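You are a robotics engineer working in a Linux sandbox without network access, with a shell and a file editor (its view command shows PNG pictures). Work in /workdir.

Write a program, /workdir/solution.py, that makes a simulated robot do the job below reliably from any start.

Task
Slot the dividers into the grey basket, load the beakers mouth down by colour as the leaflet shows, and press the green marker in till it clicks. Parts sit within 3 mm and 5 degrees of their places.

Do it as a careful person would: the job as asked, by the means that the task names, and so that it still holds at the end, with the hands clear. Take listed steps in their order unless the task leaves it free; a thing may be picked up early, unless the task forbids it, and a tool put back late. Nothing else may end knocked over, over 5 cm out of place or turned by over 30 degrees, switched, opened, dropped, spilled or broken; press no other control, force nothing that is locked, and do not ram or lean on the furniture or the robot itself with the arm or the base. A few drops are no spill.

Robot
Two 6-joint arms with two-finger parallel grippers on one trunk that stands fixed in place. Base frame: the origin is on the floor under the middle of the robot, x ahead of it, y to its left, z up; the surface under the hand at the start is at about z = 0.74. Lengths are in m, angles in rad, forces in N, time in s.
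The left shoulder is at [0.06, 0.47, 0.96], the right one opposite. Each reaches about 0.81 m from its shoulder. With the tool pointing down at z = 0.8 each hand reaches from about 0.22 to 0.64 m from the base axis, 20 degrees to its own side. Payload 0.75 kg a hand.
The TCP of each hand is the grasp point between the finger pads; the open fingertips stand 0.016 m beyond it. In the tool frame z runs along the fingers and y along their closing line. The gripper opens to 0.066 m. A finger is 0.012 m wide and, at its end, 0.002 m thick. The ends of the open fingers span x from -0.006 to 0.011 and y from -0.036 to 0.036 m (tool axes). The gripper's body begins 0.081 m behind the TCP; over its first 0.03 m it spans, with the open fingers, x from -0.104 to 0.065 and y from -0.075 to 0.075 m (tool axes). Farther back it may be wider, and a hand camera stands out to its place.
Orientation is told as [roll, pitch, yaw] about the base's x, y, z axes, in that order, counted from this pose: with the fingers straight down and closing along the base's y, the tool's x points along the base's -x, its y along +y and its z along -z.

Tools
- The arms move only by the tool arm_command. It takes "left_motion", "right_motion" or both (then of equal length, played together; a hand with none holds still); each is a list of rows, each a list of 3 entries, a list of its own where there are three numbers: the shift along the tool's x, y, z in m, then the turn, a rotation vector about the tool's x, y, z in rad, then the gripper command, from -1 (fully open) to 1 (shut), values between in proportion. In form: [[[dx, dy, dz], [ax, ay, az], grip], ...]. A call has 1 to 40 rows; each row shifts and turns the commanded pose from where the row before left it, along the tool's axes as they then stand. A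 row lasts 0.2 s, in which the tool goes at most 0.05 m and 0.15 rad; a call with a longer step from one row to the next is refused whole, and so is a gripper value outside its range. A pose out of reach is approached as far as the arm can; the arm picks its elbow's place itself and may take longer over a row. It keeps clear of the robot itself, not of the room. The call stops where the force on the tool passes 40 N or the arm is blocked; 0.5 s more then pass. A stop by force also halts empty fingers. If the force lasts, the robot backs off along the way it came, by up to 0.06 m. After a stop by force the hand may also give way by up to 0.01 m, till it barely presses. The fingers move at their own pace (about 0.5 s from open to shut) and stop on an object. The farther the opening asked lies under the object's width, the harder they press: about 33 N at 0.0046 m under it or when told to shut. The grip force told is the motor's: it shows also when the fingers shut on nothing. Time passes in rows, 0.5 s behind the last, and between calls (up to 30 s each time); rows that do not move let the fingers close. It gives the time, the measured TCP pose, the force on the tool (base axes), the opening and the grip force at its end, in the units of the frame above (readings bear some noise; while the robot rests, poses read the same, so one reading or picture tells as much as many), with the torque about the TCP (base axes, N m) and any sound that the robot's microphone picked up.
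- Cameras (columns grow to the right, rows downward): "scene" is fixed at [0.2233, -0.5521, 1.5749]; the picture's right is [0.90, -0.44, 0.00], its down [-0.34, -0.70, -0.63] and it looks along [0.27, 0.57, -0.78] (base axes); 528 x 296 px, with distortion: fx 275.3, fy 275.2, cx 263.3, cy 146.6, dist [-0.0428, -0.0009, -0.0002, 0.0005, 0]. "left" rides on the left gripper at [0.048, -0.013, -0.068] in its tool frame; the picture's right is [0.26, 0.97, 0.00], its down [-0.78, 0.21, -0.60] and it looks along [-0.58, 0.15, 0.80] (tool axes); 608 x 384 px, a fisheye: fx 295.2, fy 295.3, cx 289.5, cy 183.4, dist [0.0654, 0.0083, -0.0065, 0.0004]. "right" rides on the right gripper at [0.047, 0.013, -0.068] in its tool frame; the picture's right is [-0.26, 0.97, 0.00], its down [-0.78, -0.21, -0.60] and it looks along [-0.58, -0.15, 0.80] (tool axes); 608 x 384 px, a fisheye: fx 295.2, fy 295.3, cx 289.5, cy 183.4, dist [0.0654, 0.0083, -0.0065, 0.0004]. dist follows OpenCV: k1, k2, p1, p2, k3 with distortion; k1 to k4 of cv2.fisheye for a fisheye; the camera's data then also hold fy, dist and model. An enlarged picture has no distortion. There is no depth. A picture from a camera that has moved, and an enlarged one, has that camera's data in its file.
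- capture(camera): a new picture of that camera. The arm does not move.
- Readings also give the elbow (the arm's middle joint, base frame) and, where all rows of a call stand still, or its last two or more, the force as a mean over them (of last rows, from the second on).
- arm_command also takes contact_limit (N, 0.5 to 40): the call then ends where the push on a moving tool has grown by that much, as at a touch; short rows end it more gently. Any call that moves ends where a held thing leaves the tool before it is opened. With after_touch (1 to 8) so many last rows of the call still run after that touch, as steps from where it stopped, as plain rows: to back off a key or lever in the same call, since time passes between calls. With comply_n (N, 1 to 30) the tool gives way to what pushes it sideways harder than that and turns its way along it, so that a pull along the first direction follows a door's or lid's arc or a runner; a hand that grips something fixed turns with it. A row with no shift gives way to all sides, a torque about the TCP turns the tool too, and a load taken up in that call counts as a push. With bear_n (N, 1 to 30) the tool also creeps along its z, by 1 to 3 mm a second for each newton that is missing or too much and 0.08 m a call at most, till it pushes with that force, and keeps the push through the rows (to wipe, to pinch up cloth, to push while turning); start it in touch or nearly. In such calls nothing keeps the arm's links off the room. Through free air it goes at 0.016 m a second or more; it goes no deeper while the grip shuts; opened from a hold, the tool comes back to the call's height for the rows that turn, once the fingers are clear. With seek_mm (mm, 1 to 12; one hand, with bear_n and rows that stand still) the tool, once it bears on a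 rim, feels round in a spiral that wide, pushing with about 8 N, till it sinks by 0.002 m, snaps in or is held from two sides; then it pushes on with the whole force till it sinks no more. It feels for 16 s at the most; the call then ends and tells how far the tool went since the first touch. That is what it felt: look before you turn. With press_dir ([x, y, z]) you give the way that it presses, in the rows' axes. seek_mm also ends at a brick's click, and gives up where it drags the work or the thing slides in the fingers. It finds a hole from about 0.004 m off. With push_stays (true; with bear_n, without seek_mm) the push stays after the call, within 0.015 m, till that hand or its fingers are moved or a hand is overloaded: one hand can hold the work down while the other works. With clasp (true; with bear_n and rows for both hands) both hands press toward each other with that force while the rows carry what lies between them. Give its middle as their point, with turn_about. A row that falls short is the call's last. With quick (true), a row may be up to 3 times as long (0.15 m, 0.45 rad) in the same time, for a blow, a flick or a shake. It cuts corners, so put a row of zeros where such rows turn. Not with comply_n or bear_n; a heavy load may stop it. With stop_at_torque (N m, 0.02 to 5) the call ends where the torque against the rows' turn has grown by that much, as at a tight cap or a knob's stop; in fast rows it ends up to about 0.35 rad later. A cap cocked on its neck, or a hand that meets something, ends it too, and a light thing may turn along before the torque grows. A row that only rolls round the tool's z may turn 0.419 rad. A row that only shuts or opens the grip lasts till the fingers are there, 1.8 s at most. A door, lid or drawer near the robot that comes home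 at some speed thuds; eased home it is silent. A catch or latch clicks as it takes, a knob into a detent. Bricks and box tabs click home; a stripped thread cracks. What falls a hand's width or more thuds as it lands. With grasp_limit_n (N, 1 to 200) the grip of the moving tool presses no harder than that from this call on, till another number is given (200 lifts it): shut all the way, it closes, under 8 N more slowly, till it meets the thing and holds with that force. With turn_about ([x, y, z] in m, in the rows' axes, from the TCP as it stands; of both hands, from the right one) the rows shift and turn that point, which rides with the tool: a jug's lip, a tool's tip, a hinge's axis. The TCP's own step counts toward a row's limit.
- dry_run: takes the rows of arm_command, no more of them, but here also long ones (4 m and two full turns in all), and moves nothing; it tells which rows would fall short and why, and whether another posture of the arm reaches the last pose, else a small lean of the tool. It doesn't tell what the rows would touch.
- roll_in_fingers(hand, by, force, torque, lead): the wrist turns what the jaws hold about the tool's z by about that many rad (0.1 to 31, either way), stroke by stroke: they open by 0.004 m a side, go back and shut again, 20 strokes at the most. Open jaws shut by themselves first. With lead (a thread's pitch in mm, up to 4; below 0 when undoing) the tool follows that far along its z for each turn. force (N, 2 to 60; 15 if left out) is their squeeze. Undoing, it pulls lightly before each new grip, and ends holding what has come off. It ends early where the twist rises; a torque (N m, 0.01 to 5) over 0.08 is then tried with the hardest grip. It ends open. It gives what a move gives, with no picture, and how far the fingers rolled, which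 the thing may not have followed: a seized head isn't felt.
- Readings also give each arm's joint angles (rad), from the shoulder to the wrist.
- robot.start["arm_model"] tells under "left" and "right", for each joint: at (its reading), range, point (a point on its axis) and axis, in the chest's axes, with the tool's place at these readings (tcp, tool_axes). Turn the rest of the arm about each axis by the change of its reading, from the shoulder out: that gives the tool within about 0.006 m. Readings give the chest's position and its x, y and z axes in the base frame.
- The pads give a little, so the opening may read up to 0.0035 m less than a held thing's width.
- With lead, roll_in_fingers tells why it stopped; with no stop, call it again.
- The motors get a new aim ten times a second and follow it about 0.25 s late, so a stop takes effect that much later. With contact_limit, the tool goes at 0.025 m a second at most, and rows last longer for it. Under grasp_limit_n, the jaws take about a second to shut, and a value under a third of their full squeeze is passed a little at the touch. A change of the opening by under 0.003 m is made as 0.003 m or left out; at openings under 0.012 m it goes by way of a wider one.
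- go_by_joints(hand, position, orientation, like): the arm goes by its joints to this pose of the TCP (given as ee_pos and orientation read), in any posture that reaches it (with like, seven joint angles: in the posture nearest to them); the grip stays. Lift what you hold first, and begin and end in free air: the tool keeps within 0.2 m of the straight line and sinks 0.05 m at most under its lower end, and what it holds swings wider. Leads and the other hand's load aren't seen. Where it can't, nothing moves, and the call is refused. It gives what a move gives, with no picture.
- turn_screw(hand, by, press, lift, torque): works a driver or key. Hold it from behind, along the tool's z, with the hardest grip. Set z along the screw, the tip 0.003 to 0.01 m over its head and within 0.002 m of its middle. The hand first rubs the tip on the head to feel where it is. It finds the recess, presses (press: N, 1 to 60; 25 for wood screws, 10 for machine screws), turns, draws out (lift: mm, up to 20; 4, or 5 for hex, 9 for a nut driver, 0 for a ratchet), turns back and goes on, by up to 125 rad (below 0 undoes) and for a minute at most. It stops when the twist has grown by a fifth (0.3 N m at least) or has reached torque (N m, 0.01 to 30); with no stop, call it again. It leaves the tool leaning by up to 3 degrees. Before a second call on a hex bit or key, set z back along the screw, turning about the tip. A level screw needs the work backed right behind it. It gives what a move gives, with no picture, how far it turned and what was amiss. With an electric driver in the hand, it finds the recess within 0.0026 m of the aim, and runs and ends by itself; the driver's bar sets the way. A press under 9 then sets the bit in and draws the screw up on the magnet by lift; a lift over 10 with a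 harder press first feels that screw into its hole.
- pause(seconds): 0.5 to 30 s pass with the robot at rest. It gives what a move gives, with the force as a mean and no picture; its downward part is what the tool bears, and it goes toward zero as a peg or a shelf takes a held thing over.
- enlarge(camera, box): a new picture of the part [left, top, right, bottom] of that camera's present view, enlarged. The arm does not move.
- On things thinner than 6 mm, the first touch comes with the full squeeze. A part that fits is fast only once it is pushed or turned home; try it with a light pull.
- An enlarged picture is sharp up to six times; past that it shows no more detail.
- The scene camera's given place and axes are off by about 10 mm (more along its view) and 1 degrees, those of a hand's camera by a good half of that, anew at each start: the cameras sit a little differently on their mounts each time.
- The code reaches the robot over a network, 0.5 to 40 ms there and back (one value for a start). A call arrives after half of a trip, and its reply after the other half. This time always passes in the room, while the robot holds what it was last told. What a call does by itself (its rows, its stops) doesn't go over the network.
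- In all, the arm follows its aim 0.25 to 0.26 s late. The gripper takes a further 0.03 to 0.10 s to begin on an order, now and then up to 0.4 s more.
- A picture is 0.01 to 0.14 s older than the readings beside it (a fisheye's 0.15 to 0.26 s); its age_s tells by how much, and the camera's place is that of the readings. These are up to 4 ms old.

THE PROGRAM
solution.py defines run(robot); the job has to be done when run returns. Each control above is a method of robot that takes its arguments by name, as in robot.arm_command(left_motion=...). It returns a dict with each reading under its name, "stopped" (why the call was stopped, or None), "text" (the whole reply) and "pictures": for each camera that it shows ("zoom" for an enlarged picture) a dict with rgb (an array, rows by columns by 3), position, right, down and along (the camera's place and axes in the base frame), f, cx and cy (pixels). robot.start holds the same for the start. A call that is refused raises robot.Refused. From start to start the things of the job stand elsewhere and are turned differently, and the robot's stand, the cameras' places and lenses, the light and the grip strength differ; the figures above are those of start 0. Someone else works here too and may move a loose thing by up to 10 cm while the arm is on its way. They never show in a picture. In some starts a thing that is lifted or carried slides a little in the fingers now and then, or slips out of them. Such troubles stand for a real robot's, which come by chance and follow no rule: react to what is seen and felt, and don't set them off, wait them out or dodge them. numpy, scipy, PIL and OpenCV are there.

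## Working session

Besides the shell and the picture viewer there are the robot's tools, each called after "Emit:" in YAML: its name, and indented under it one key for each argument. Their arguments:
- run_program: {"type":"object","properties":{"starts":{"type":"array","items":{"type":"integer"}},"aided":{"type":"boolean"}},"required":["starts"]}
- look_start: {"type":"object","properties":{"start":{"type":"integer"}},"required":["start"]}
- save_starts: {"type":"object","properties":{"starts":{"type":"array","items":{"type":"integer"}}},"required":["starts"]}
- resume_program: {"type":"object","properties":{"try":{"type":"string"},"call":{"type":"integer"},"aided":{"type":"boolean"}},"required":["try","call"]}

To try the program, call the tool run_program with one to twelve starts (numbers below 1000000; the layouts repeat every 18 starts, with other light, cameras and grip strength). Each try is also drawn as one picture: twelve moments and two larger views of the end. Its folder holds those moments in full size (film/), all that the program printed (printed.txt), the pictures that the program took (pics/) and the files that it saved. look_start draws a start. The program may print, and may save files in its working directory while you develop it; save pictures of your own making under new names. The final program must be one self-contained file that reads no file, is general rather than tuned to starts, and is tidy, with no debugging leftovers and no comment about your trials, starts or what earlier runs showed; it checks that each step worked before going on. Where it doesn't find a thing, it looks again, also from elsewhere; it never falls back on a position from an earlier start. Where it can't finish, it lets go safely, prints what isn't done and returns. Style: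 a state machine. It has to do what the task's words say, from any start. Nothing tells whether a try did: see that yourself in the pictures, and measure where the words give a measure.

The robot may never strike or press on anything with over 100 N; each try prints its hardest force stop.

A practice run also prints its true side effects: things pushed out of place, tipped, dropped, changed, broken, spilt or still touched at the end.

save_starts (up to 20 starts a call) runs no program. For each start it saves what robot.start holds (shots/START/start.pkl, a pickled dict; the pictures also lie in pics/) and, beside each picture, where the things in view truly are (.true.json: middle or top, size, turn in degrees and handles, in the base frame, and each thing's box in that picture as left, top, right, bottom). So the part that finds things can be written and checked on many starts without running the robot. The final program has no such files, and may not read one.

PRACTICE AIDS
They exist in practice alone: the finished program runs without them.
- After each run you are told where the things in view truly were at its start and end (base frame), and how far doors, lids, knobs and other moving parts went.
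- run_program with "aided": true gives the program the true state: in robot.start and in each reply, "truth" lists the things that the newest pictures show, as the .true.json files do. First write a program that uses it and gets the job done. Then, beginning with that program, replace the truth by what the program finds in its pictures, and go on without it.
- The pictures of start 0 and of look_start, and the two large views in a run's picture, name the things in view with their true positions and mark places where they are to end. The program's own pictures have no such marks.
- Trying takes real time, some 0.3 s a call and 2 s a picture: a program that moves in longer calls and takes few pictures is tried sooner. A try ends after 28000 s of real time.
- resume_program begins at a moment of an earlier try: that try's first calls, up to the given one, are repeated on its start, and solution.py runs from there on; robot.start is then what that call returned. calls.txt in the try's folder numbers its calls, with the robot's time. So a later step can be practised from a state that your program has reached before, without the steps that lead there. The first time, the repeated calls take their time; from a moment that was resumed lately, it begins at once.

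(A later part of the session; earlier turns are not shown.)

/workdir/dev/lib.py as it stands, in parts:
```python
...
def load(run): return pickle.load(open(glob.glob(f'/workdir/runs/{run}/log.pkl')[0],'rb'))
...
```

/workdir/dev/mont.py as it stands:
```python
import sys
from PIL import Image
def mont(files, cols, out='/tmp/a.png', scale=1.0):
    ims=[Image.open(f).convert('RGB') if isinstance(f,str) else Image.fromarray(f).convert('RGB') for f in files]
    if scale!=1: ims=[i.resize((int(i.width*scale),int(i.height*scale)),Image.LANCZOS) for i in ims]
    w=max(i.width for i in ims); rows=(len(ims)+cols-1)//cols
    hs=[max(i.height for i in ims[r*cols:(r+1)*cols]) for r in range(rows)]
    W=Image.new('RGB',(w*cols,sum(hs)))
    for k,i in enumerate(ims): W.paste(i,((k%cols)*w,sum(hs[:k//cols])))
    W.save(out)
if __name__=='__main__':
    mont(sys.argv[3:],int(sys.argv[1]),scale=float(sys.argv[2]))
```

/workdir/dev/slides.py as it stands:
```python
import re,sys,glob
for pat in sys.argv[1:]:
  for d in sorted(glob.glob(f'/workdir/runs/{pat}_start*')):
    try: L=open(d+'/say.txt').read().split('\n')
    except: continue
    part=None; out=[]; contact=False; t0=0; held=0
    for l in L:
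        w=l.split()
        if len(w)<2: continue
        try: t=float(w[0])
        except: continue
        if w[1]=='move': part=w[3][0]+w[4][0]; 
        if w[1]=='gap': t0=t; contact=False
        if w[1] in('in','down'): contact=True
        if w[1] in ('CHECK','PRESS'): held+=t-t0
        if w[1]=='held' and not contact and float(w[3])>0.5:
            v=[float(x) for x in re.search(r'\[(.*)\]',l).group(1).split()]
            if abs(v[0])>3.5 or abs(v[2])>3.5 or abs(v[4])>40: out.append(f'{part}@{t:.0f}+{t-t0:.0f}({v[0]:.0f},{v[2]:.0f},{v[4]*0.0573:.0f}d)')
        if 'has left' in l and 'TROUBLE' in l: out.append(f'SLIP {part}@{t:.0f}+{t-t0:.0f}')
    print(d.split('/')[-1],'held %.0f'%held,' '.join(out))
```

```bash
cd /workdir && cat src/p7*.py
```

```text
# ----------------------------------------------------------------------------------------------
# The job
# ----------------------------------------------------------------------------------------------

HOVER = TALLEST + 0.035
ALONG_PADS = np.array([1, 0, 1, 0, 1, 0])
ACROSS_PADS = np.array([0, 1, 0, 1, 0, 1])
MOST_TROUBLES = 40
MOST_DRAGS = 6
MOST_CARRIES = 8


class State(enum.Enum):
    CALIBRATE = 'calibrate'
    SCAN = 'scan'
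    CHOOSE = 'choose'
    PICK = 'pick'
    DRAG = 'drag'
    SLOT = 'slot'
    SET = 'set_down'
    INSERT = 'insert'
    PRESS = 'press'
    CHECK = 'check'
    INSPECT = 'inspect'
    RECOVER = 'recover'
    FINISH = 'finish'
    DONE = 'done'


CARRY = {Basket: State.DRAG, Divider: State.SLOT, Beaker: State.SET, Marker: State.INSERT}


def is_down(heights):
    """Whether a divider whose ends are seen at these heights stands on the basket's floor."""
    return heights.mean() < 0.003 and heights.max() < 0.005


class Job:
    """The state machine: each state is a method that gives the next state, and any trouble leads to RECOVER."""

    def __init__(self, robot):
        self.robot, self.scene = robot, Scene(robot)
        self.planner = Planner(self.scene)
        self.move, self.inspected, self.counts = None, False, collections.Counter()
        self.last_seen = SCAN_SPOTS[0]

    def run(self):
        state = State.CALIBRATE
        while state is not State.DONE:
            say(state.name)
            try:
                state = getattr(self, state.value)()
            except (Trouble, self.robot.Refused) as trouble:
                say('TROUBLE', trouble)
                print(f'{state.name.lower()}: {trouble}')
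                self.counts.update(['troubles', 'troubles in a row'])
                if state is State.FINISH:
                    state = State.DONE
                else:
                    state = State.RECOVER if self.counts['troubles'] < MOST_TROUBLES else State.FINISH
        for seat in self.empty_seats():
            print(f'not done: a {seat.name} is not in its place')

    def seated(self, part):
        return not self.scene.is_held(part) and any(seat.holds(part, self.scene.basket) for seat in SEATS)

    def empty_seats(self):
        things = [part for part in self.scene.things if not self.scene.is_held(part)]
        return [seat for seat in SEATS if not any(seat.holds(part, self.scene.basket) for part in things)]

    # -- Finding and choosing -------------------------------------------------------------------

    def calibrate(self):
        self.counts['calibrations'] += 1
        if self.counts['calibrations'] > 4:
            return State.FINISH
        self.scene.calibrate()
        self.scene.find_front()
        return State.SCAN

    def scan(self):
        self.counts['scans'] += 1
        self.scene.scan(self.last_seen, (0.0, 0.8, -0.8, 1.4)[(self.counts['scans'] - 1) % 4])
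        return State.CHOOSE

    def choose(self):
        scene, empty = self.scene, self.empty_seats()
        holder = next((arm for arm in scene.arms if arm.holds), None)
        before_marker = len(empty) == 1 and not holder
        if (not empty or before_marker) and not self.inspected:
            return State.INSPECT
        if not empty:
            return State.FINISH
        name = empty[0].name
        seats = [seat for seat in empty if seat.name == name]
        parts = [part for part in scene.named(name) if not self.seated(part)]
        if len(parts) < len(seats) and self.counts['scans'] < 4 and not holder:
            return State.SCAN
        self.counts['scans'] = 0
        self.move = self.planner.move_on(holder, empty) if holder else None
        if self.move:
            return CARRY[type(self.move.part)]
        stage = [seat for seat in empty if ('divider' in seat.name) == ('divider' in name)]
        if self.counts['drags'] < MOST_DRAGS:
            self.move = self.planner.basket_move(stage, 1.0 if self.counts['drags'] < 3 else 2.0)
        if parts and not holder and not self.move:
            self.move = self.planner.next_move(parts, seats)
        if not self.move or self.counts[name] > MOST_CARRIES * sum(seat.name == name for seat in SEATS):
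            return State.FINISH
        say('move', self.move.arm.side, self.move.part.name, 'from', self.move.start[:3, 3] * 1e3, 'to', self.move.end[:3, 3] * 1e3, 'final' if self.move.final else 'cell' if self.move.seat else '', 'tilt %.2f' % np.arcsin(self.move.grasp[0, 2]))
        return State.PICK

    # -- Taking ---------------------------------------------------------------------------------

    def confirm(self, arm, part):
        """Looks at a part from above it, and tells whether it is about where it was."""
        scene = self.scene
        view = scene.look(arm)
        if isinstance(part, Round):
            scene.review(view)
            there = part in scene.things and scene.sight(scene.look(arm, part.corners(0.012)), part)
            if not there:
                self.mislay(part, arm)
        elif scene.on_stand(part):
            there = not scene.stand_has_moved(view)
            if not there:
                scene.forget_stand()
        else:
            there = scene.sight_basket(view)
            if not there:
                scene.find_basket(arm)
        return there

    def mislay(self, part, arm):
        """Forgets a part that is not where it was thought to be."""
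        scene = self.scene
        inside = scene.in_basket(part)
        if part in scene.things:
            scene.things.remove(part)
        if inside:
            scene.review(scene.find_basket(arm))

    def pick(self):
        scene, move = self.scene, self.move
        arm, part, planned = move.arm, move.part, move.part.T
        self.last_seen = part.place
        self.counts[part.name] += 1
        scene.park(scene.other(arm))
        arm.set_gap(move.opening)
        goal = move.start @ move.grasp
        scene.travel(arm, goal, HOVER - apply(goal, PINCH)[2])
        if not self.confirm(arm, part):
            return State.CHOOSE
        pinch = apply(goal, PINCH)
        way = apply(part.T @ inverse(planned), pinch) - pinch
        if np.linalg.norm(way) > 0.008:
            return State.CHOOSE
        start = shift(way) @ about(pinch, turn(yaw_of(part.T @ inverse(planned)))) @ move.start
        goal = start @ move.grasp
        arm.hoist(goal, 0.03)
        arm.settle(arm.above(goal, 0.03), level=0.002, height=0.006, tries=3)
        arm.hoist(goal, 0, 0.01)
        if not arm.settle(goal) and np.linalg.norm(arm.miss(goal)[:3]) > 0.005:
            raise Trouble(f'the {arm.side} hand cannot get round the {part.name}')
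        arm.set_gap(0, part.squeeze)
        say('  gap', arm.gap * 1e3, arm.miss(goal) * 1e3)
        if not max(move.width - 0.005, 0.0012) < arm.gap < move.width + 0.004:
            scene.things = [other for other in scene.things if other is not part]
            raise Trouble(f'the {arm.side} hand has missed the {part.name}')
        if part is not scene.basket:
            miss = pose_vector(inverse(arm.tool) @ goal)
            arm.bear(part, arm.tool @ small_pose(miss * ALONG_PADS) @ inverse(move.grasp))
            part.origin, self.inspected = start, False
            arm.hoist(goal, 0.025, 0.007, free=False)
        return CARRY[type(part)]

    # -- Carrying and putting -------------------------------------------------------------------

    def drag(self):
        """Slides the basket, which the hand holds by a wall, to where its seats are in better reach."""
        scene, move = self.scene, self.move
        arm, grasp = move.arm, inverse(scene.basket.T) @ move.arm.tool
        self.counts['drags'] += 1
        try:
            arm.line(move.end @ grasp, 0.004, free=False)
            arm.relax()
        finally:
            scene.shift_base(scene.basket, levelled(arm.tool @ inverse(grasp)))
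        arm.set_gap(move.opening)
        scene.find_basket(arm)
        return State.CHOOSE

    def goal(self):
        """The tool's pose that has the held part at its destination."""
        move = self.move
        move.end = self.planner.berth(move.arm, self.scene.basket.T @ move.seat.T if move.seat else move.end, move.end)
        if move.end is None:
            raise Trouble(f'the {move.part.name} cannot be put down as it is held')
        return move.end @ inverse(move.arm.hold)

    def feet(self):
        return apply(self.move.arm.hold, self.move.part.feet)

    def look_down(self):
        """A picture from the carrying hand. The basket is placed anew by it, or else by one from the watching hand."""
        scene, arm = self.scene, self.move.arm
        view, trust = scene.look(arm), 0.0 if isinstance(self.move.part, Beaker) else 1.0
        if self.move.seat and not scene.sight_basket(view, trust) and not scene.sight_basket(scene.look(scene.other(arm)), 0):
            raise Trouble('the basket is not where it was')
        return view

    def bring(self):
        """Carries the part to above its destination, and has the other hand watch if that is in the basket."""
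        scene, move = self.scene, self.move
        watcher, goal = scene.other(move.arm), move.end @ move.grasp
        aside = (0, 1, -1)[self.counts['troubles in a row'] % 3]
        scene.park(watcher)
        scene.travel(move.arm, goal, TALLEST + 0.02 - apply(goal, self.feet())[:, 2].min())
        if isinstance(move.part, Divider):
            scene.aim_across(watcher, move.end @ shift(0.045 * UP) @ turn(0.3 * aside), 0.6)
        elif move.seat:
            scene.aim(watcher, (move.end[:3, 3] + scene.basket.place) / 2 + 0.04 * UP, 0.34, 0.7 * aside, 0.2)
        return self.look_down()

    def measure_load(self, view):
        """Measures how the part sits in the fingers, by a view from their own hand or else from the watching one."""
        scene, arm = self.scene, self.move.arm
        if not scene.sight_load(view, arm, ALONG_PADS + ACROSS_PADS) and self.move.seat:
            self.watch()

    def come_to(self, height, level):
        """Brings the part's feet to some height straight above their place."""
        arm, goal = self.move.arm, self.goal()
        arm.line(arm.above(goal, arm.tool[2, 3] - goal[2, 3]))
        arm.hoist(goal, height, 0.01)
        arm.settle(arm.above(goal, height), self.feet(), level)

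    def let_go(self):
        arm, part = self.move.arm, self.move.part
        if not isinstance(part, Beaker):
            arm.relax()
        arm.set_gap(part.opening)
        part.T, part.unfinished = self.move.end, not self.move.final
        part.settings += 1
        self.counts['troubles in a row'] = 0
        return State.CHECK

    def side_view(self):
        """A picture of the part and the basket from the hand that does not carry."""
        scene = self.scene
        view = scene.look(scene.other(self.move.arm), np.vstack([self.move.part.corners(0.01), scene.basket.corners()]))
        if not scene.sight_basket(view, 0):
            raise Trouble('the basket is not where it was')
        return view

    def watch(self):
        """Measures from the side how the part has slid or tipped in the fingers; gives its feet's heights over their places."""
        arm = self.move.arm
        if not self.scene.sight_load(self.side_view(), arm, ALONG_PADS):
            raise Trouble(f'the {arm.load.name} is not to be made out in the hand')
        feet = apply(inverse(self.move.end) @ arm.load.T, arm.load.feet)
        say('  feet', feet.ravel() * 1e3)
        return feet[:, 2]

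    def tip_back(self):
        """Tips the divider in the fingers till it is held as planned, by bearing its lower end on the basket's rim."""
        move, arm, divider = self.move, self.move.arm, self.move.part
        planned = move.end @ move.grasp
        low, high = sorted(apply(planned, self.feet()), key=lambda foot: foot[2])
        drop, pinch = (high - low)[2] / 2, apply(inverse(arm.hold), PINCH)
        if drop < 0.005:
            return
        way = 0.025 * unit((low - high) * [1, 1, 0]) + (RIM - FLOOR) * UP
        goal = arm.above(shift(way + apply(move.end, pinch) - apply(planned, PINCH)) @ planned, 0)
        arm.hoist(arm.tool, max(0.0, goal[2, 3] + drop + 0.012 - arm.tool[2, 3]), 0.007, free=False)
        arm.line(arm.above(goal, arm.tool[2, 3] - goal[2, 3]))
        arm.hoist(goal, drop + 0.006, 0.01)
        arm.lower(goal, step=0.004)
        arm.bear(divider, shift(apply(arm.tool, PINCH) - apply(move.end, pinch)) @ move.end)
        arm.hoist(goal, 0.018, 0.007, free=False)
        say('  tipped back', drop * 1e3)
        self.watch()

    def slot(self):
        """Slots the divider into its grooves, with the other hand's camera watching from the side."""
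        arm, entry = self.move.arm, RIM - FLOOR + 0.005
        self.bring()
        self.watch()
        for _ in range(4):
            self.tip_back()
            self.come_to(entry + 0.002, 0.0015)
            self.look_down()
            self.watch()
            goal, middle = self.goal(), self.feet().mean(0)
            arm.settle(arm.above(goal, entry), self.feet(), 0.0005)
            arm.lower(arm.above(goal, entry - 0.018), middle, 0.005)
            say('  in', arm.miss(goal, middle) * 1e3)
            if self.watch().max() < entry - 0.013:
                arm.lower(goal, middle)
                arm.push(goal, 4.0, middle)
                say('  down', arm.miss(goal, middle) * 1e3)
                if is_down(self.watch()):
                    return self.let_go()
            arm.hoist(goal, entry + 0.012, 0.007, free=False)
            self.watch()
        raise Trouble('the divider does not go into its grooves')

    def set_down(self):
        """Stands the beaker in its cell, or on the table for the other hand."""
        scene, move, arm = self.scene, self.move, self.move.arm
        view = self.bring()
        self.measure_load(view)
        scene.review(view)
        if scene.occupant(move.end, move.part):
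            raise Trouble('something stands where the beaker is to go')
        self.come_to(0.06, 0.002)
        self.measure_load(self.look_down())
        self.come_to(0.012, 0.0015)
        goal, foot = arm.above(self.goal(), 0.0015), self.feet()[0]
        arm.line(goal, 0.004)
        arm.settle(goal, [foot], 0.0005, 0.0012)
        say('  down', arm.miss(goal, foot) * 1e3)
        if arm.miss(goal, foot)[2] < -0.008:
            raise Trouble('the beaker does not get down to the floor')
        return self.let_go()

    def insert(self):
        """Sets the marker's pin in the socket and lets go."""
        scene, arm, marker = self.scene, self.move.arm, self.move.part
        self.bring()
        arm.sounds.clear()
        self.measure_load(scene.look(arm, marker.corners(0.012)))
        for _ in range(3):
            self.come_to(PIN_LENGTH + 0.006, 0.0015)
            self.look_down()
            self.measure_load(scene.look(arm, marker.corners(0.012)))
            goal, pin = self.goal(), self.feet()[0]
            arm.settle(arm.above(goal, PIN_LENGTH + 0.003), [pin], 0.0005)
            arm.lower(arm.above(goal, MARKER_STROKE - 0.002), pin, 0.003, most=0.005)
            self.measure_load(scene.look(arm, marker.corners(0.012)))
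            say('  in', arm.miss(goal, pin) * 1e3, (apply(inverse(self.move.end) @ marker.T, marker.feet[0]) - marker.feet[0]) * 1e3)
            if (marker.place - self.move.end[:3, 3])[2] < MARKER_STROKE + 0.0013:
                self.let_go()
                marker.T, marker.unfinished = shift(MARKER_STROKE * UP) @ marker.T, True
                return State.PRESS
            arm.hoist(goal, PIN_LENGTH + 0.012, 0.005, free=False)
        raise Trouble('the marker does not go into its socket')

    def proud(self):
        """Lifts the hand off the marker, and measures how far that stands above its seat."""
        scene, arm, marker = self.scene, self.move.arm, self.move.part
        arm.hoist(arm.tool, marker.place[2] + 0.04 - apply(arm.tool, FINGERTIP)[2], 0.006, free=False)
        arm.set_gap(marker.opening)
        height = scene.sight_in_socket(self.look_down(), marker)
        return scene.sight_in_socket(self.side_view(), marker) if height is None else height

    def press(self):
        """Presses on the marker with the shut fingertips, ever harder, till it clicks."""
        scene, arm, marker = self.scene, self.move.arm, self.move.part
        upright = arm.tool
        tip = FINGERTIP + [0.004 * np.sign(-upright[2, 0]), 0, 0]
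        for _ in range(4):
            height, clicked = self.proud(), 'snap' in arm.sounds
            if clicked if height is None else height < MARKER_STROKE * (0.75 if clicked else 0.2):
                marker.T, marker.unfinished, marker.fixed = scene.basket.T @ shift(SOCKET), False, True
                say('placed', marker.name, [0], height)
                return State.CHOOSE
            if height is None:
                break
            arm.sounds.clear()
            arm.set_gap(0)
            top = apply(scene.basket.T, SOCKET + (marker.height + height) * UP)
            goal = shift(top - apply(upright, tip)) @ upright
            arm.hoist(goal, 0.005, 0.005)
            arm.settle(arm.above(goal, 0.005), [tip], 0.001)
            arm.lower(goal, tip, 0.003, most=0.004)
            for force in (6, 12, 17, 22, 27, 32, 36):
                arm.push(shift(-0.002 * UP) @ goal, force, tip)
                say('  push', force, arm.miss(goal, tip) * 1e3, arm.reply[arm.side + '_ft_force'])
                if 'snap' in arm.sounds or np.hypot(*arm.miss(goal, tip)[:2]) > 0.008:
                    break
            arm.relax()
        scene.things.remove(marker)
        raise Trouble('the marker has not clicked')

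    # -- Checking -------------------------------------------------------------------------------

    def check(self):
        """Draws the hand back and looks where the part has come to rest."""
        scene, arm, part = self.scene, self.move.arm, self.move.part
        self.last_seen = part.place
        arm.hoist(arm.tool, HOVER - apply(arm.tool, PINCH)[2], 0.01)
        if isinstance(part, Divider):
            view, seat = self.side_view(), scene.basket.T @ self.move.seat.T
            T, fit = part.locate_held(view, scene.parts, 0.0006)
            feet = apply(inverse(seat) @ T, part.feet)
            say('  seated %.2f %d' % (fit.match, fit.count), feet.ravel() * 1e3)
            note('part', part.name, T, T, view.pose)
            if not part.good(fit):
                scene.things.remove(part)
            elif np.abs(feet[:, 1]).max() > 0.005 or not is_down(feet[:, 2]):
                part.T, part.unfinished = T, True
        else:
            scene.examine(part, arm)
        say('placed', part.name, self.move.seat and np.array(self.move.seat.error(part, scene.basket)) * 1e3, self.seated(part))
        return State.CHOOSE

    def inspect(self):
        """Measures all beakers in the basket once more, each from above."""
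        scene = self.scene
        unseen = {part: inverse(scene.basket.T) @ part.T for part in scene.things if isinstance(part, Beaker) and scene.in_basket(part)}
        while unseen:
            chosen = max(unseen, key=lambda part: part.place[1])
            view = scene.examine(chosen, min(scene.arms, key=lambda arm: np.linalg.norm(chosen.place - arm.chain.shoulder)))
            for part in list(unseen):
                clear = view.overlooks(part.place, 0.88) and part.coloured(view, scene.parts)[0] > 0.9
                if part is chosen or part not in scene.things or (clear and scene.sight(view, part)):
                    before = scene.basket.T @ unseen.pop(part)
                    if np.linalg.norm(before[:3, 3] - part.place) < 0.002:
                        part.T = between(before, part.T, 0.5)
        self.inspected = True
        return State.CHOOSE

    def recover(self):
        """Gets the hands clear, and looks again at what a hand had to do with."""
        scene = self.scene
        for arm in scene.arms:
            arm.wait()
            if arm.load and not arm.holds:
                self.last_seen = arm.load.place
                scene.things.remove(arm.load)
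                arm.load = None
            if not arm.load and arm.grip == 1:
                arm.set_gap(min(arm.gap + 0.016, OPEN_GAP))
            scene.rise(arm)
        if scene.front is None:
            return State.CALIBRATE
        scene.review(scene.find_basket(next(arm for arm in scene.arms if not arm.load)))
        return State.CHOOSE

    def finish(self):
        """Puts back what a hand still holds, and takes both hands away."""
        scene = self.scene
        for arm in scene.arms:
            if arm.holds:
                goal = arm.load.origin @ inverse(arm.hold)
                scene.park(scene.other(arm))
                scene.travel(arm, goal, 0.02)
                arm.settle(arm.above(goal, 0.02))
                arm.lower(arm.above(goal, 0))
                arm.relax()
                arm.set_gap(arm.load.opening)
        for arm in scene.arms:
            scene.park(arm)
        return State.DONE


def run(robot):
    Job(robot).run()
```

```bash
cd /workdir && ls runs | tail -30; cat dev/s.sh; cat dev/sum.py | head -40; cat dev/x5.py | head -40; cat dev/wrap.py
```

```text
018_start3
018_start5
018_start9
019_start11
019_start2
019_start3
019_start6
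020_start36
020_start37
020_start38
020_start39
020_start40
020_start41
020_start42
020_start43
020_start44
020_start45
020_start46
020_start47
021_start38
021_start43
021_start45
021_start46
021_start47
021_start48
021_start49
021_start50
021_start51
021_start52
021_start53
#!/bin/bash
# s.sh run from to : compact say.txt between two times
awk -v a=${2:-0} -v b=${3:-99999} '$1+0>=a && $1+0<=b' /workdir/runs/$1/say.txt | grep -v -E "${4:-calibrate (left|right)|found }" | sed -E 's/ +/ /g; s/\[ /[/g; s/ \]/]/g' | cut -c1-130
import sys,re,glob
for run in sys.argv[1:]:
  for d in sorted(glob.glob(f'/workdir/runs/{run}*')):
    out=[];cur=None;ins=0
    for l in open(d+'/say.txt'):
        l=re.sub(r'\s+',' ',l).replace('[ ','[').replace(' ]',']').strip(); w=l.split()
        if len(w)<2 or not re.match(r'[\d.]+$',w[0]): continue
        t=int(float(w[0]))
        if w[1]=='move':
            n={'black':'K','white':'W','blue':'b','yellow':'y','red':'r','green':'M','basket':'B'}[w[3]]
            out.append(' %s%s%s%d'%('' if 'final' in w or n=='B' else '^' if 'cell' in w else '~',n,w[2][0].upper(),round(float(w[-1])*57.3))); ins=0
        elif w[1]=='in': ins+=1
        elif w[1]=='placed':
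            m=re.search(r'\[([\d.]+)',l); out.append('%s%s%s'%('x%d'%ins if ins>1 else '','=%.1f'%float(m[1]) if m else '','!' if m and w[-1]=='False' else ''))
        elif w[1]=='TROUBLE': out.append(' <%d %s>'%(t,' '.join(w[2:]).replace('the ','')[:34]))
        elif w[1]=='gone': out.append(' (%d gone %s)'%(t,w[2]))
        elif w[1] in('SCAN','INSPECT','FINISH'): out.append(' %s@%d'%(w[1][:2],t))
        elif 'heard' in l and 'snap' not in l: out.append(' (%d %s)'%(t,re.search(r'heard: ([\w, ]+)',l)[1]))
        elif w[1] in('wall','TRUTH'): out.append(' '+l)
    s=''.join(out); s=re.sub(r'( \S+)(\1){2,}',lambda m:m[1]+'*%d'%(len(m[0])//len(m[1])),s)
    print(d.split('/')[-1],s[:1100]); print()


# marker only
_empty = Job.empty_seats
Job.empty_seats = lambda self: [s for s in _empty(self) if 'marker' in s.name]
Job.inspect = lambda self: (setattr(self, 'inspected', True), State.CHOOSE)[1]


# ---- development only: log of everything ----
import pickle, traceback, time as _time, sys as _sys
LOG = []
def note(*a):
    LOG.append(('note',) + a)
_look = Arm.look
def _logged_look(self, box=None):
    v = _look(self, box)
    LOG.append(('view', self.side, _sys._getframe(1).f_code.co_name + '/' + _sys._getframe(2).f_code.co_name, SPY.picture, dict(pose=v.pose.copy(), mount=self.mount.copy(), gap=self.gap, q=self.q.copy(), tool=self.tool, clock=self.reply['clock'], parts=[(p.name, p.T.copy()) for p in SCENE[0].parts], others=[(a.side, a.tool, a.gap) for a in SCENE[0].arms]), SPY.truth))
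    return v
Arm.look = _logged_look
SCENE = []
_init = Scene.__init__
def _scene_init(self, robot):
    _init(self, robot); SCENE[:] = [self]
Scene.__init__ = _scene_init
class Spy:
    def __init__(s, robot):
        s.robot, s.start, s.Refused = robot, robot.start, robot.Refused
        s.truth = robot.start.get('truth'); s.picture = None; s.clock = 0; s.known = {}
    def __getattr__(s, name):
        f = getattr(s.robot, name)
        def call(**kw):
            if s.clock > 2600: raise RuntimeError('too long')
            r = f(**kw)
            if r.get('pictures'):
                s.picture = dict(list(r['pictures'].values())[0]); s.truth = r.get('truth')
                s.picture['rgb'] = cv2.imencode('.png', s.picture['rgb'])[1]
            else:
                s.clock = r.get('clock', s.clock)
                LOG.append(('call', name, {k: (v if 'motion' not in k else len(v)) for k, v in kw.items()}, {k: v for k, v in r.items() if k not in ('pictures', 'truth')}))
                extra = [l for l in r['text'].split('\n') if l.split(':')[0].split('_')[0].split(' ')[0] not in ('clock', 'left', 'right', 'chest', 'stops') or 'short' in l]
                if extra or r.get('stopped'): say('  [%s %s]' % (list(kw)[0][:5], ' | '.join(extra)[:200]))
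            return r
        return call
_lines = []
def say(*a):
    np.set_printoptions(precision=2, suppress=True, linewidth=200)
    _lines.append('%6.1f ' % SPY.clock + ' '.join(str(x) for x in a)); note('say', _lines[-1])
    if a[0] in ('placed', 'RECOVER') and SPY.start.get('truth'): _truth()
def _truth():
    t = SPY.robot.capture(camera='scene').get('truth') or []
    for x in t: SPY.known[x['name']] = x
    note('truth', t); return t
def _verdict():
    t = _truth(); b = [x for x in SPY.known.values() if 'basket' in x['name']][0]
    B = flat_pose(*b['centre'][:2], np.radians(b['yaw'])) @ shift(0, 0.013, 0); out = []
    for seat in SEATS:
        c, k = seat.name.split(); up = {'divider': 0.022, 'beaker': 0.044, 'marker': 0.0025}[k]
        want = apply(B @ seat.T, up * UP); near = [x for x in SPY.known.values() if c in x['name'] and k in x['name']]
        x = min(near, key=lambda x: np.linalg.norm(x['centre'] - want)) if near else None
        out.append('?' if x is None else '%.1f%s%s' % (1e3 * np.linalg.norm(x['centre'] - want), '/%d' % x['tilt'] if x['tilt'] > 1 else '', '' if any(x is y for y in t) else '?'))
    say('TRUTH', ' '.join(out))
_run = run
def run(robot):
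    global SPY
    SPY = Spy(robot); t0 = _time.time()
    try:
        _run(SPY)
    except Exception:
        say(traceback.format_exc()); print(traceback.format_exc()[-600:])
    finally:
        if robot.start.get('truth'):
            try: _verdict()
            except Exception: say(traceback.format_exc())
        say('wall %.0f' % (_time.time() - t0))
        LOG.append(('start', {k: v for k, v in robot.start.items() if k != 'pictures'}))
        pickle.dump(LOG, open('log.pkl', 'wb')); open('say.txt', 'w').write('\n'.join(_lines) + '\n')
```

```bash
cd /workdir && for d in $(ls -d runs/02[01]* 2>/dev/null); do echo "== $d"; grep -E "  push|  socket|placed green|  in " $d/say.txt | tail -n 16 | grep -A30 -E "push 6" | cut -c1-110; done | head -150
```

```text
== runs/020_start36
1359.9   push 6 [-0.04  1.3  -0.09  6.98  3.03 -0.87] [1.1, -0.2, 12.7]
1361.4   push 12 [ 0.05 -0.39  0.18  1.57  1.08 -3.41] [2.6, -3.8, 18.8]
1363.0   push 17 [ 0.   -0.58  0.59  2.2  -1.06 -5.35] [4.3, -5.0, 23.4]
1364.5   push 22 [ 0.1  -0.62  2.32  5.91 -3.78 -9.79] [4.6, -5.7, 21.1]
1366.0   push 27 [  0.65  -2.43   4.68   0.18  -7.82 -12.16] [6.2, -6.8, 28.5]
1370.7   socket 0.84 104 [-0.12 -0.18  0.74]
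1370.7 placed green marker [0] 0.0007379633011222742
== runs/020_start37
1796.8   push 6 [  1.44   0.61   0.29  15.69 -12.77  -6.93] [5.8, -2.9, 14.5]
1798.4   push 12 [  2.25  -1.19   1.47  27.84 -31.81 -21.48] [6.7, -1.9, 19.8]
1799.9   push 17 [  3.09  -2.34   2.16  35.78 -39.17 -30.  ] [12.1, -6.7, 27.5]
1801.5   push 22 [  5.27  -2.22   2.74  46.   -58.48 -36.77] [10.3, -1.6, 30.7]
1803.0   push 27 [  7.53  -2.22   2.61  53.68 -77.27 -37.78] [3.8, 6.8, 27.1]
1804.5   push 32 [  8.25  -1.92   1.87  55.65 -82.15 -44.81] [-4.4, 5.2, 0.0]
1809.3   socket 1.00 124 [0.75 0.97 1.56]
1817.7   push 6 [ 0.65  1.27  0.27 18.55 -6.59 -5.04] [8.3, -7.3, 13.7]
1822.5   socket 1.00 105 [0.34 1.02 0.72]
1822.5 placed green marker [0] 0.0007194140547251392
== runs/020_start38
== runs/020_start39
1286.1   push 6 [ 0.8   0.25 -0.84  3.3  -6.19 -0.95] [-1.8, 1.8, 11.0]
1287.6   push 12 [  1.53  -0.3   -0.33  -2.51 -13.29  -2.82] [-2.1, 2.4, 16.1]
1289.1   push 17 [  1.78  -0.64  -0.02   1.   -17.31  -4.79] [-1.0, 2.2, 18.4]
1290.6   push 22 [  2.16  -1.11   0.18   1.07 -17.31  -6.6 ] [8.4, -7.8, 28.7]
1292.2   push 27 [  2.44  -1.44   0.3    5.87 -23.1   -8.27] [7.7, -4.3, 32.3]
1293.4   push 32 [  4.55  -1.5    1.02   3.95 -31.14  -6.06] [-5.0, 4.3, -0.4]
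1298.2   socket 0.98 115 [-0.23  0.19  0.9 ]
1298.2 placed green marker [0] 0.0009023891536349606
== runs/020_start40
== runs/020_start41
1359.7   push 6 [-1.03  0.4  -0.03  3.66  4.33 -0.35] [3.5, -2.4, 12.0]
1361.2   push 12 [ 2.01  1.6   3.48  5.81 -2.23 -0.81] [3.8, -3.7, 12.2]
1366.1   socket 0.91 113 [0.92 0.08 0.35]
1366.1 placed green marker [0] 0.0003518413498615862
== runs/020_start42
1298.0   push 6 [-0.84 -0.16 -0.3   2.62  4.53 -0.94] [1.4, -0.1, 11.0]
1299.6   push 12 [ 0.5  -0.79  3.88  1.11  0.36 -1.23] [4.5, -3.8, 10.3]
1304.4   socket 0.89 94 [ 0.21 -0.23  0.06]
1304.4 placed green marker [0] 6.465996174179547e-05
== runs/020_start43
== runs/020_start44
1390.1   push 6 [ 0.49  2.07 -1.18  7.23  2.87  1.56] [0.9, -0.9, 8.8]
1391.6   push 12 [ 0.6   1.55 -0.4   6.17  1.39  5.54] [3.0, -4.0, 14.2]
1393.1   push 17 [0.37 1.28 0.12 8.1  2.38 3.43] [2.9, -3.3, 17.1]
1394.7   push 22 [ 1.75 -1.31  4.23 -5.35 -4.65  5.12] [4.2, -4.8, 20.5]
1400.5   socket 0.75 63 [ 1.08 -0.73 -0.51]
1400.5 placed green marker [0] -0.0005050788644378138
== runs/020_start45
== runs/020_start46
== runs/020_start47
== runs/021_start38
1390.5   push 6 [ -1.45  -3.13   3.6  -14.71  15.42   5.88] [4.0, -7.4, 13.2]
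1396.5   socket 0.89 181 [0.48 0.37 0.73]
1396.5 placed green marker [0] 0.0007287903969831547
== runs/021_start43
1641.8   push 6 [-1.    1.53  0.77  6.24  4.25  0.23] [2.7, -4.3, 14.0]
1643.3   push 12 [-0.4  -0.24  4.25  1.53  2.65  0.38] [1.4, -2.5, 11.7]
1649.5   socket 0.75 168 [0.13 0.21 0.73]
1649.5 placed green marker [0] 0.0007325336503368161
== runs/021_start45
1233.8   push 6 [-0.49  1.05 -0.01  5.93  1.61  0.93] [-0.3, 0.5, 7.8]
1235.3   push 12 [0.31 1.25 0.99 5.86 1.61 0.78] [3.7, -2.7, 15.2]
1236.8   push 17 [ 0.82  1.15  4.67  6.8  -1.07  2.47] [4.7, -3.0, 15.6]
1241.5   socket 0.87 165 [ 0.63 -0.04  0.25]
1241.5 placed green marker [0] 0.00024720964038972733
== runs/021_start46
1611.8   push 6 [-0.29 -0.56 -0.15  2.61  3.14  2.96] [-1.1, 0.5, 8.7]
1613.3   push 12 [-0.12 -2.34  3.58 -4.53 -0.84  0.58] [2.3, -1.1, 13.7]
1614.8   push 17 [-0.14 -2.45  4.89 -4.59 -0.76  0.36] [1.2, -2.1, 16.4]
1620.0   socket 0.78 189 [-0.54  0.21  0.08]
1620.0 placed green marker [0] 7.858678844551922e-05
== runs/021_start47
1415.0   push 6 [-0.48  1.43  0.23  5.19  7.35 -0.78] [2.4, -3.0, 11.8]
1416.6   push 12 [-0.62 -0.02  3.28  2.45  6.77 -0.51] [3.7, -4.0, 9.8]
1421.8   socket 0.72 143 [-0.51 -0.01  0.53]
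1421.8 placed green marker [0] 0.0005271992355128478
== runs/021_start48
1212.9   push 6 [-0.98  2.21 -1.3   9.12  6.39 -0.23] [0.9, -1.6, 13.3]
1214.4   push 12 [-1.25 -1.66  2.9  -2.15  7.35  2.21] [3.7, -4.5, 11.6]
1219.2   socket 0.68 151 [-0.79  0.13  0.54]
1219.2 placed green marker [0] 0.0005428508373894365
== runs/021_start49
1437.3   push 6 [-1.1   0.49 -0.41  3.65  6.04 -0.67] [0.7, -0.7, 8.5]
1438.9   push 12 [ 0.47 -0.82  2.93  1.92  1.38  0.25] [3.9, -3.3, 9.8]
1443.8   socket 0.88 69 [-0.39 -0.06 -2.41]
1443.8 placed green marker [0] -0.0024105326214262646
== runs/021_start50
1280.5   push 6 [ 0.39  0.36 -0.52  1.51 -1.45 -1.66] [2.0, -2.8, 13.6]
1282.1   push 12 [-0.11 -0.78  3.5  -0.82  4.86  0.26] [1.4, -1.9, 14.9]
1287.1   socket 0.76 148 [-0.02  0.12 -0.64]
1287.1 placed green marker [0] -0.0006387877688304715
== runs/021_start51
1735.8   push 6 [ -1.84  -3.71   2.65 -14.16   6.49   2.55] [2.7, -2.4, 9.6]
1737.3   push 12 [ -1.06  -5.45   3.18 -27.29  11.84   6.52] [-0.1, -2.5, 14.6]
1738.8   push 17 [ -0.94  -5.78   3.51 -30.01  16.14   8.13] [8.6, -11.3, 21.2]
1740.4   push 22 [ -0.27  -7.42   3.83 -43.06  21.71  11.16] [4.7, -6.7, 24.1]
1741.9   push 27 [  0.33  -8.64   4.12 -48.04  19.74  16.28] [7.2, -10.9, 28.7]
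1746.7   socket 0.87 108 [0.46 1.1  0.72]
1746.7 placed green marker [0] 0.0007208737542298074
== runs/021_start52
== runs/021_start53
```

```bash
cd /workdir && for d in runs/01[6-9]* runs/02*; do n=$(grep -c "placed green" $d/say.txt 2>/dev/null); [ "$n" != "0" ] && [ -n "$n" ] && echo -n "$(basename $d):$(grep -c 'snap' $d/say.txt) "; done; echo; dev/s.sh 021_start51 1700 1750 "settle|basket" | cut -c1-120; dev/s.sh 020_start37 1790 1823 "settle|basket|push" | cut -c1-200
```

```text
018_start0:1 018_start1:1 018_start2:1 018_start5:1 019_start11:1 019_start2:1 019_start3:1 019_start6:1 020_start36:1 020_start37:1 020_start39:1 020_start41:1 020_start42:1 020_start44:1 021_start38:1 021_start43:1 021_start45:1 021_start46:1 021_start47:1 021_start48:1 021_start49:1 021_start50:1 021_start51:0 
1701.1 held left 0.98 146 [0. -0. 0.07 -1.45 -8.94 0.]
1701.1 in [-1.77 1.84 -9.72 10.24 6.25 1.24] [-1.92 -1.47 9.79]
1707.9 held left 0.97 145 [0.01 -0.01 -0.02 -0.12 0.12 0.]
1722.3 held left 0.98 144 [-0. -0.01 0.09 4.13 -48.41 0.]
1722.3 in [-1.26 1.75 -6.63 9.55 6.57 1.41] [-0.95 -0.88 6.74]
1724.8 PRESS
1729.6 socket 0.89 162 [-1.67 1.37 6.08]
1735.8 push 6 [-1.84 -3.71 2.65 -14.16 6.49 2.55] [2.7, -2.4, 9.6]
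1737.3 push 12 [-1.06 -5.45 3.18 -27.29 11.84 6.52] [-0.1, -2.5, 14.6]
1738.8 push 17 [-0.94 -5.78 3.51 -30.01 16.14 8.13] [8.6, -11.3, 21.2]
1740.4 push 22 [-0.27 -7.42 3.83 -43.06 21.71 11.16] [4.7, -6.7, 24.1]
1741.9 push 27 [0.33 -8.64 4.12 -48.04 19.74 16.28] [7.2, -10.9, 28.7]
1746.7 socket 0.87 108 [0.46 1.1 0.72]
1746.7 placed green marker [0] 0.0007208737542298074
1746.7 CHOOSE
1746.7 INSPECT
1791.3 socket 0.97 120 [0.08 0.11 4.28]
1804.5 [left_ stopped in row 5 (left hand): the force on the tool passed its limit at 45 N (the readings are from after the stop);
1809.3 socket 1.00 124 [0.75 0.97 1.56]
1817.7 [left_ heard: snap]
1822.5 socket 1.00 105 [0.34 1.02 0.72]
1822.5 placed green marker [0] 0.0007194140547251392
1822.5 CHOOSE
1822.5 INSPECT
```

```bash
cd /workdir && grep -H -E "has left|heard: thud" runs/*/say.txt | sed -E 's/ +/ /g; s/runs\///; s/\/say.txt//' | cut -c1-110; python3 dev/slides.py 020 021 2>&1 | cut -c1-200 | tail -40
```

```text
016_start0: 808.9 [right heard: thud | stopped in row 11 (right hand): the held thing left the tool; the comma
016_start0: 808.9 TROUBLE the blue beaker has left the right hand
017_start1:1196.3 [right heard: thud, thud]
017_start1:1424.0 [right heard: thud, thud]
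018_start0: 665.3 TROUBLE the blue beaker has left the left hand
020_start42:1024.6 TROUBLE the red beaker has left the left hand
020_start44: 897.8 TROUBLE the yellow beaker has left the right hand
020_start47:1748.6 [right heard: thud | stopped in row 21 (right hand): the held thing left the tool; the comm
020_start47:1748.6 TROUBLE the blue beaker has left the right hand
021_start47: 714.2 [left_ heard: thud | stopped in row 9 (left hand): the held thing left the tool; the comman
021_start47: 714.2 TROUBLE the blue beaker has left the left hand
021_start52: 513.9 TROUBLE the blue beaker has left the right hand
021_start53: 680.3 TROUBLE the blue beaker has left the right hand
020_start36 held 615 gm@1336+20(0,-0,3d)
020_start37 held 1032 
020_start38 held 745 bb@754+14(0,-4,1d) gm@1460+26(0,-4,-0d)
020_start39 held 596 
020_start40 held 417 bb@553+12(-4,-1,-1d) bb@639+98(0,-6,-2d) bb@673+132(1,-4,-4d)
020_start41 held 611 
020_start42 held 558 SLIP rb@1025+2 rb@1111+13(-0,-6,-0d)
020_start43 held 1260 gm@2063+255(1,-0,4d)
020_start44 held 645 SLIP yb@898+3 yb@1112+13(0,-5,0d) gm@1367+19(0,-0,4d)
020_start45 held 121 
020_start46 held 212 
020_start47 held 624 wd@512+100(-1,-6,1d) wd@670+258(-2,-5,3d) bb@868+8(-1,-15,-0d) SLIP bb@1749+712
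021_start38 held 637 
021_start43 held 712 
021_start45 held 548 
021_start46 held 702 wd@465+17(4,2,1d)
021_start47 held 617 SLIP bb@714+4 rb@1274+16(-1,-5,0d) gm@1380+15(0,-4,0d)
021_start48 held 529 wd@380+17(-1,-5,0d) bb@574+14(-1,4,-1d)
021_start49 held 643 
021_start50 held 592 
021_start51 held 783 
021_start52 held 180 SLIP bb@514+3
021_start53 held 268 bb@576+14(2,-20,-2d) bb@578+16(-0,-14,-3d) SLIP bb@680+3
```

```bash
cd /workdir && dev/s.sh 021_start52 513 680 "settle|  basket" | cut -c1-125 | head -32; cat dev/lib.py | head -50; grep -h -B1 "found" runs/02[01]*/say.txt | grep sight | awk '{print $5}' | sort -n | awk '{a[int($1*20)]++} END {for (k=12;k<=20;k++) printf "%.2f:%d ", k/20, a[k]; print ""}'
```

```text
 513.9 [right stopped in row 6 (right hand): the held thing left the tool; the commanded pose is now the measured one]
 513.9 TROUBLE the blue beaker has left the right hand
 513.9 RECOVER
 524.8 CHOOSE
 524.8 SCAN
 531.8 sight blue beaker 0.25 28 [1. 1.] [-8.56 12.51 0. 0. 0. -0.] False
 531.8 sight blue beaker 0.14 16 [1. 1.] [-12.44 2.14 0. 0. 0. 0.] False
 542.1 sight blue beaker 0.20 23 [1. 1.] [-13.62 4.86 0. 0. 0. -0.] False
 542.1 sight blue beaker 0.22 24 [1. 0.88] [1.34 0.57 0. 0. 0. 0.] False
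 567.2 CHOOSE
 567.2 SCAN
 574.2 sight blue beaker 0.24 38 [1. 0.89] [-1.33 0.47 0. 0. 0. 0.] False
 574.2 sight blue beaker 0.25 30 [1. 1.] [-6.61 -4.98 0. 0. 0. 0.] False
 577.7 sight blue beaker 0.39 29 [0.42 0.63] [-8.7 0.45 0. 0. 0. -0.] False
 577.7 sight blue beaker 0.22 29 [1. 0.99] [5.12 2.08 0. 0. 0. 0.] False
 610.9 CHOOSE
 610.9 SCAN
 617.5 sight blue beaker 0.23 35 [1. 0.33] [12.39 8.25 0. 0. 0. -0.] False
 617.5 sight blue beaker 0.23 27 [1. 1.] [-5.44 -1.36 0. 0. 0. 0.] False
 624.6 sight blue beaker 0.69 52 [0.92 1.] [-3.16 -0.63 0. 0. 0. -0.] True
 624.6 found blue beaker [396.15 -268.63 740.]
 624.6 CHOOSE
 624.6 move right blue beaker from [396.15 -268.63 740.] to [260. -2.3 740.] tilt 0.00
 624.6 PICK
 632.2 sight yellow beaker 0.00 0 [0. 0.] [2.47 2.26 0. 0. 0. -0.01] False
 633.5 sight blue beaker 0.08 13 [1. 0.85] [-7.12 3.58 0. 0. 0. -0.] False
 633.5 CHOOSE
 633.5 SCAN
 638.5 sight blue beaker 0.28 32 [1. 1.] [-1.63 -13.13 0. 0. 0. -0.] False
 648.8 sight blue beaker 0.22 26 [1. 1.] [-13.48 5.99 0. 0. 0. 0.] False
 648.8 sight blue beaker 0.25 26 [1. 0.92] [0.52 -0.6 0. 0. 0. -0.] False
 674.0 CHOOSE
import sys, pickle, glob, time
sys.path.insert(0,'/workdir/dev')
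for _f in sorted(glob.glob('/workdir/src/p*.py')): exec(compile(open(_f).read(), _f, 'exec'))
from mont import mont
np.set_printoptions(precision=2,suppress=True,linewidth=170)
def load(run): return pickle.load(open(glob.glob(f'/workdir/runs/{run}/log.pkl')[0],'rb'))
def rpose(r,h): return pose(Rotation.from_euler('xyz', r[h + '_orientation']).as_matrix() @ TOOL_DOWN, r[h + '_ee_pos'])
def true_basket(t):
    T=flat_pose(*t['centre'][:2],np.radians(t['yaw'])); return T@shift(0,0.013,0)
def draw(view, edges, T, im=None, col=(0,255,0), s=1):
    if im is None:
        im=view.rgb.copy(); im[view.blocked>0]=im[view.blocked>0]*0.7+np.array([40,0,40])
        if s!=1: im=cv2.resize(im,None,fx=s,fy=s,interpolation=cv2.INTER_CUBIC)
    uv=view.project(apply(T,edges.point))
    for u in uv[view.inside(uv,1)]:
        u=np.round((u+0.5)*s-0.5).astype(int); im[u[1],u[0]]=col
        if s>1: im[u[1]:u[1]+2,u[0]:u[0]+2]=col
    return im
CAMERA_MOUNT = {'left': pose(rot([-0.54395, -0.4188, 1.26416]), [0.0474, -0.0126, -0.0678]),
                'right': pose(rot([-0.44819, -0.5825, 1.75955]), [0.0474, 0.0126, -0.0678])}
def last(s='*'): return sorted(glob.glob(f'/workdir/runs/*_start{s}'))[-1].split('/')[-1]
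def view_of(e):
    p=dict(e[3]); p['rgb']=cv2.imdecode(p['rgb'],1); v=View(p); v.pose=e[4]['pose']; v.info=e[4]; block_fingers(v,e[4]['mount'],e[4]['gap']); return v
def fits_of(log):
    out=[];v=None
    for e in log:
        if e[0]=='view': v=e
        if e[0]=='note' and e[1]=='part': out.append((v,)+e[2:])
    return out
def make(name,T):
    return Divider(name.split()[0],T) if 'divider' in name else Marker(T) if 'marker' in name else Beaker(name.split()[0],T)
def bright(im,g=0.6): return np.uint8(255*(im/255.)**g)
import os
def say(*a):
    if os.environ.get('V'): print(*a)
def note(*a): pass
0.60:1 0.65:13 0.70:16 0.75:9 0.80:10 0.85:19 0.90:24 0.95:55 1.00:119 
```

```bash
cd /workdir && cp -r src /tmp/src_021 && python3 - <<'EOF'
import pickle
log=pickle.load(open('/workdir/runs/017_start1/log.pkl','rb'))
print([e[3]['heard'] for e in log if e[0]=='call' and e[3].get('heard')])
EOF
cat dev/ed.py; cat dev/v.py | head -30; cat dev/mont.py | head -20
```

```text
['thud, thud', 'thud, thud']
def sub(f,a,b,n=1):
    f='/workdir/src/'+[x for x in __import__('os').listdir('/workdir/src') if x.startswith(f)][0]
    s=open(f).read(); assert s.count(a)>=1,('missing',a[:60]); assert n!=1 or s.count(a)==1,('many',a[:60]); open(f,'w').write(s.replace(a,b))
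# v.py run t1 t2 ... : pictures at these times with the fits made in them
from lib import *
log=load(sys.argv[1]); V=[e for e in log if e[0]=='view']; F=fits_of(log); ims=[]
for a in sys.argv[2:]:
    t=float(a); e=min(V,key=lambda e:abs(e[4]['clock']-t)); v=view_of(e); im=bright(v.rgb,0.65).copy()
    for f in F:
        if f[0] is e:
            p=make(f[1],f[3]); v2=v; T=inverse(f[4] if len(f)>4 else v.pose)@p.T
            for u in v.project(apply(T,p.visible(v,T,[]).point)): im[int(u[1]+.5):int(u[1]+2.5),int(u[0]+.5):int(u[0]+2.5)]=(255,0,255) if 'red' not in p.name else (0,255,255)
    cv2.putText(im,'%s %.1f'%(e[1],e[4]['clock']),(4,16),0,0.55,(0,255,0),2); ims.append(im)
mont(ims,3 if len(ims)!=4 else 2,scale=float(os.environ.get('S',0.9)))
import sys
from PIL import Image
def mont(files, cols, out='/tmp/a.png', scale=1.0):
    ims=[Image.open(f).convert('RGB') if isinstance(f,str) else Image.fromarray(f).convert('RGB') for f in files]
    if scale!=1: ims=[i.resize((int(i.width*scale),int(i.height*scale)),Image.LANCZOS) for i in ims]
    w=max(i.width for i in ims); rows=(len(ims)+cols-1)//cols
    hs=[max(i.height for i in ims[r*cols:(r+1)*cols]) for r in range(rows)]
    W=Image.new('RGB',(w*cols,sum(hs)))
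    for k,i in enumerate(ims): W.paste(i,((k%cols)*w,sum(hs[:k//cols])))
    W.save(out)
if __name__=='__main__':
    mont(sys.argv[3:],int(sys.argv[1]),scale=float(sys.argv[2]))
```

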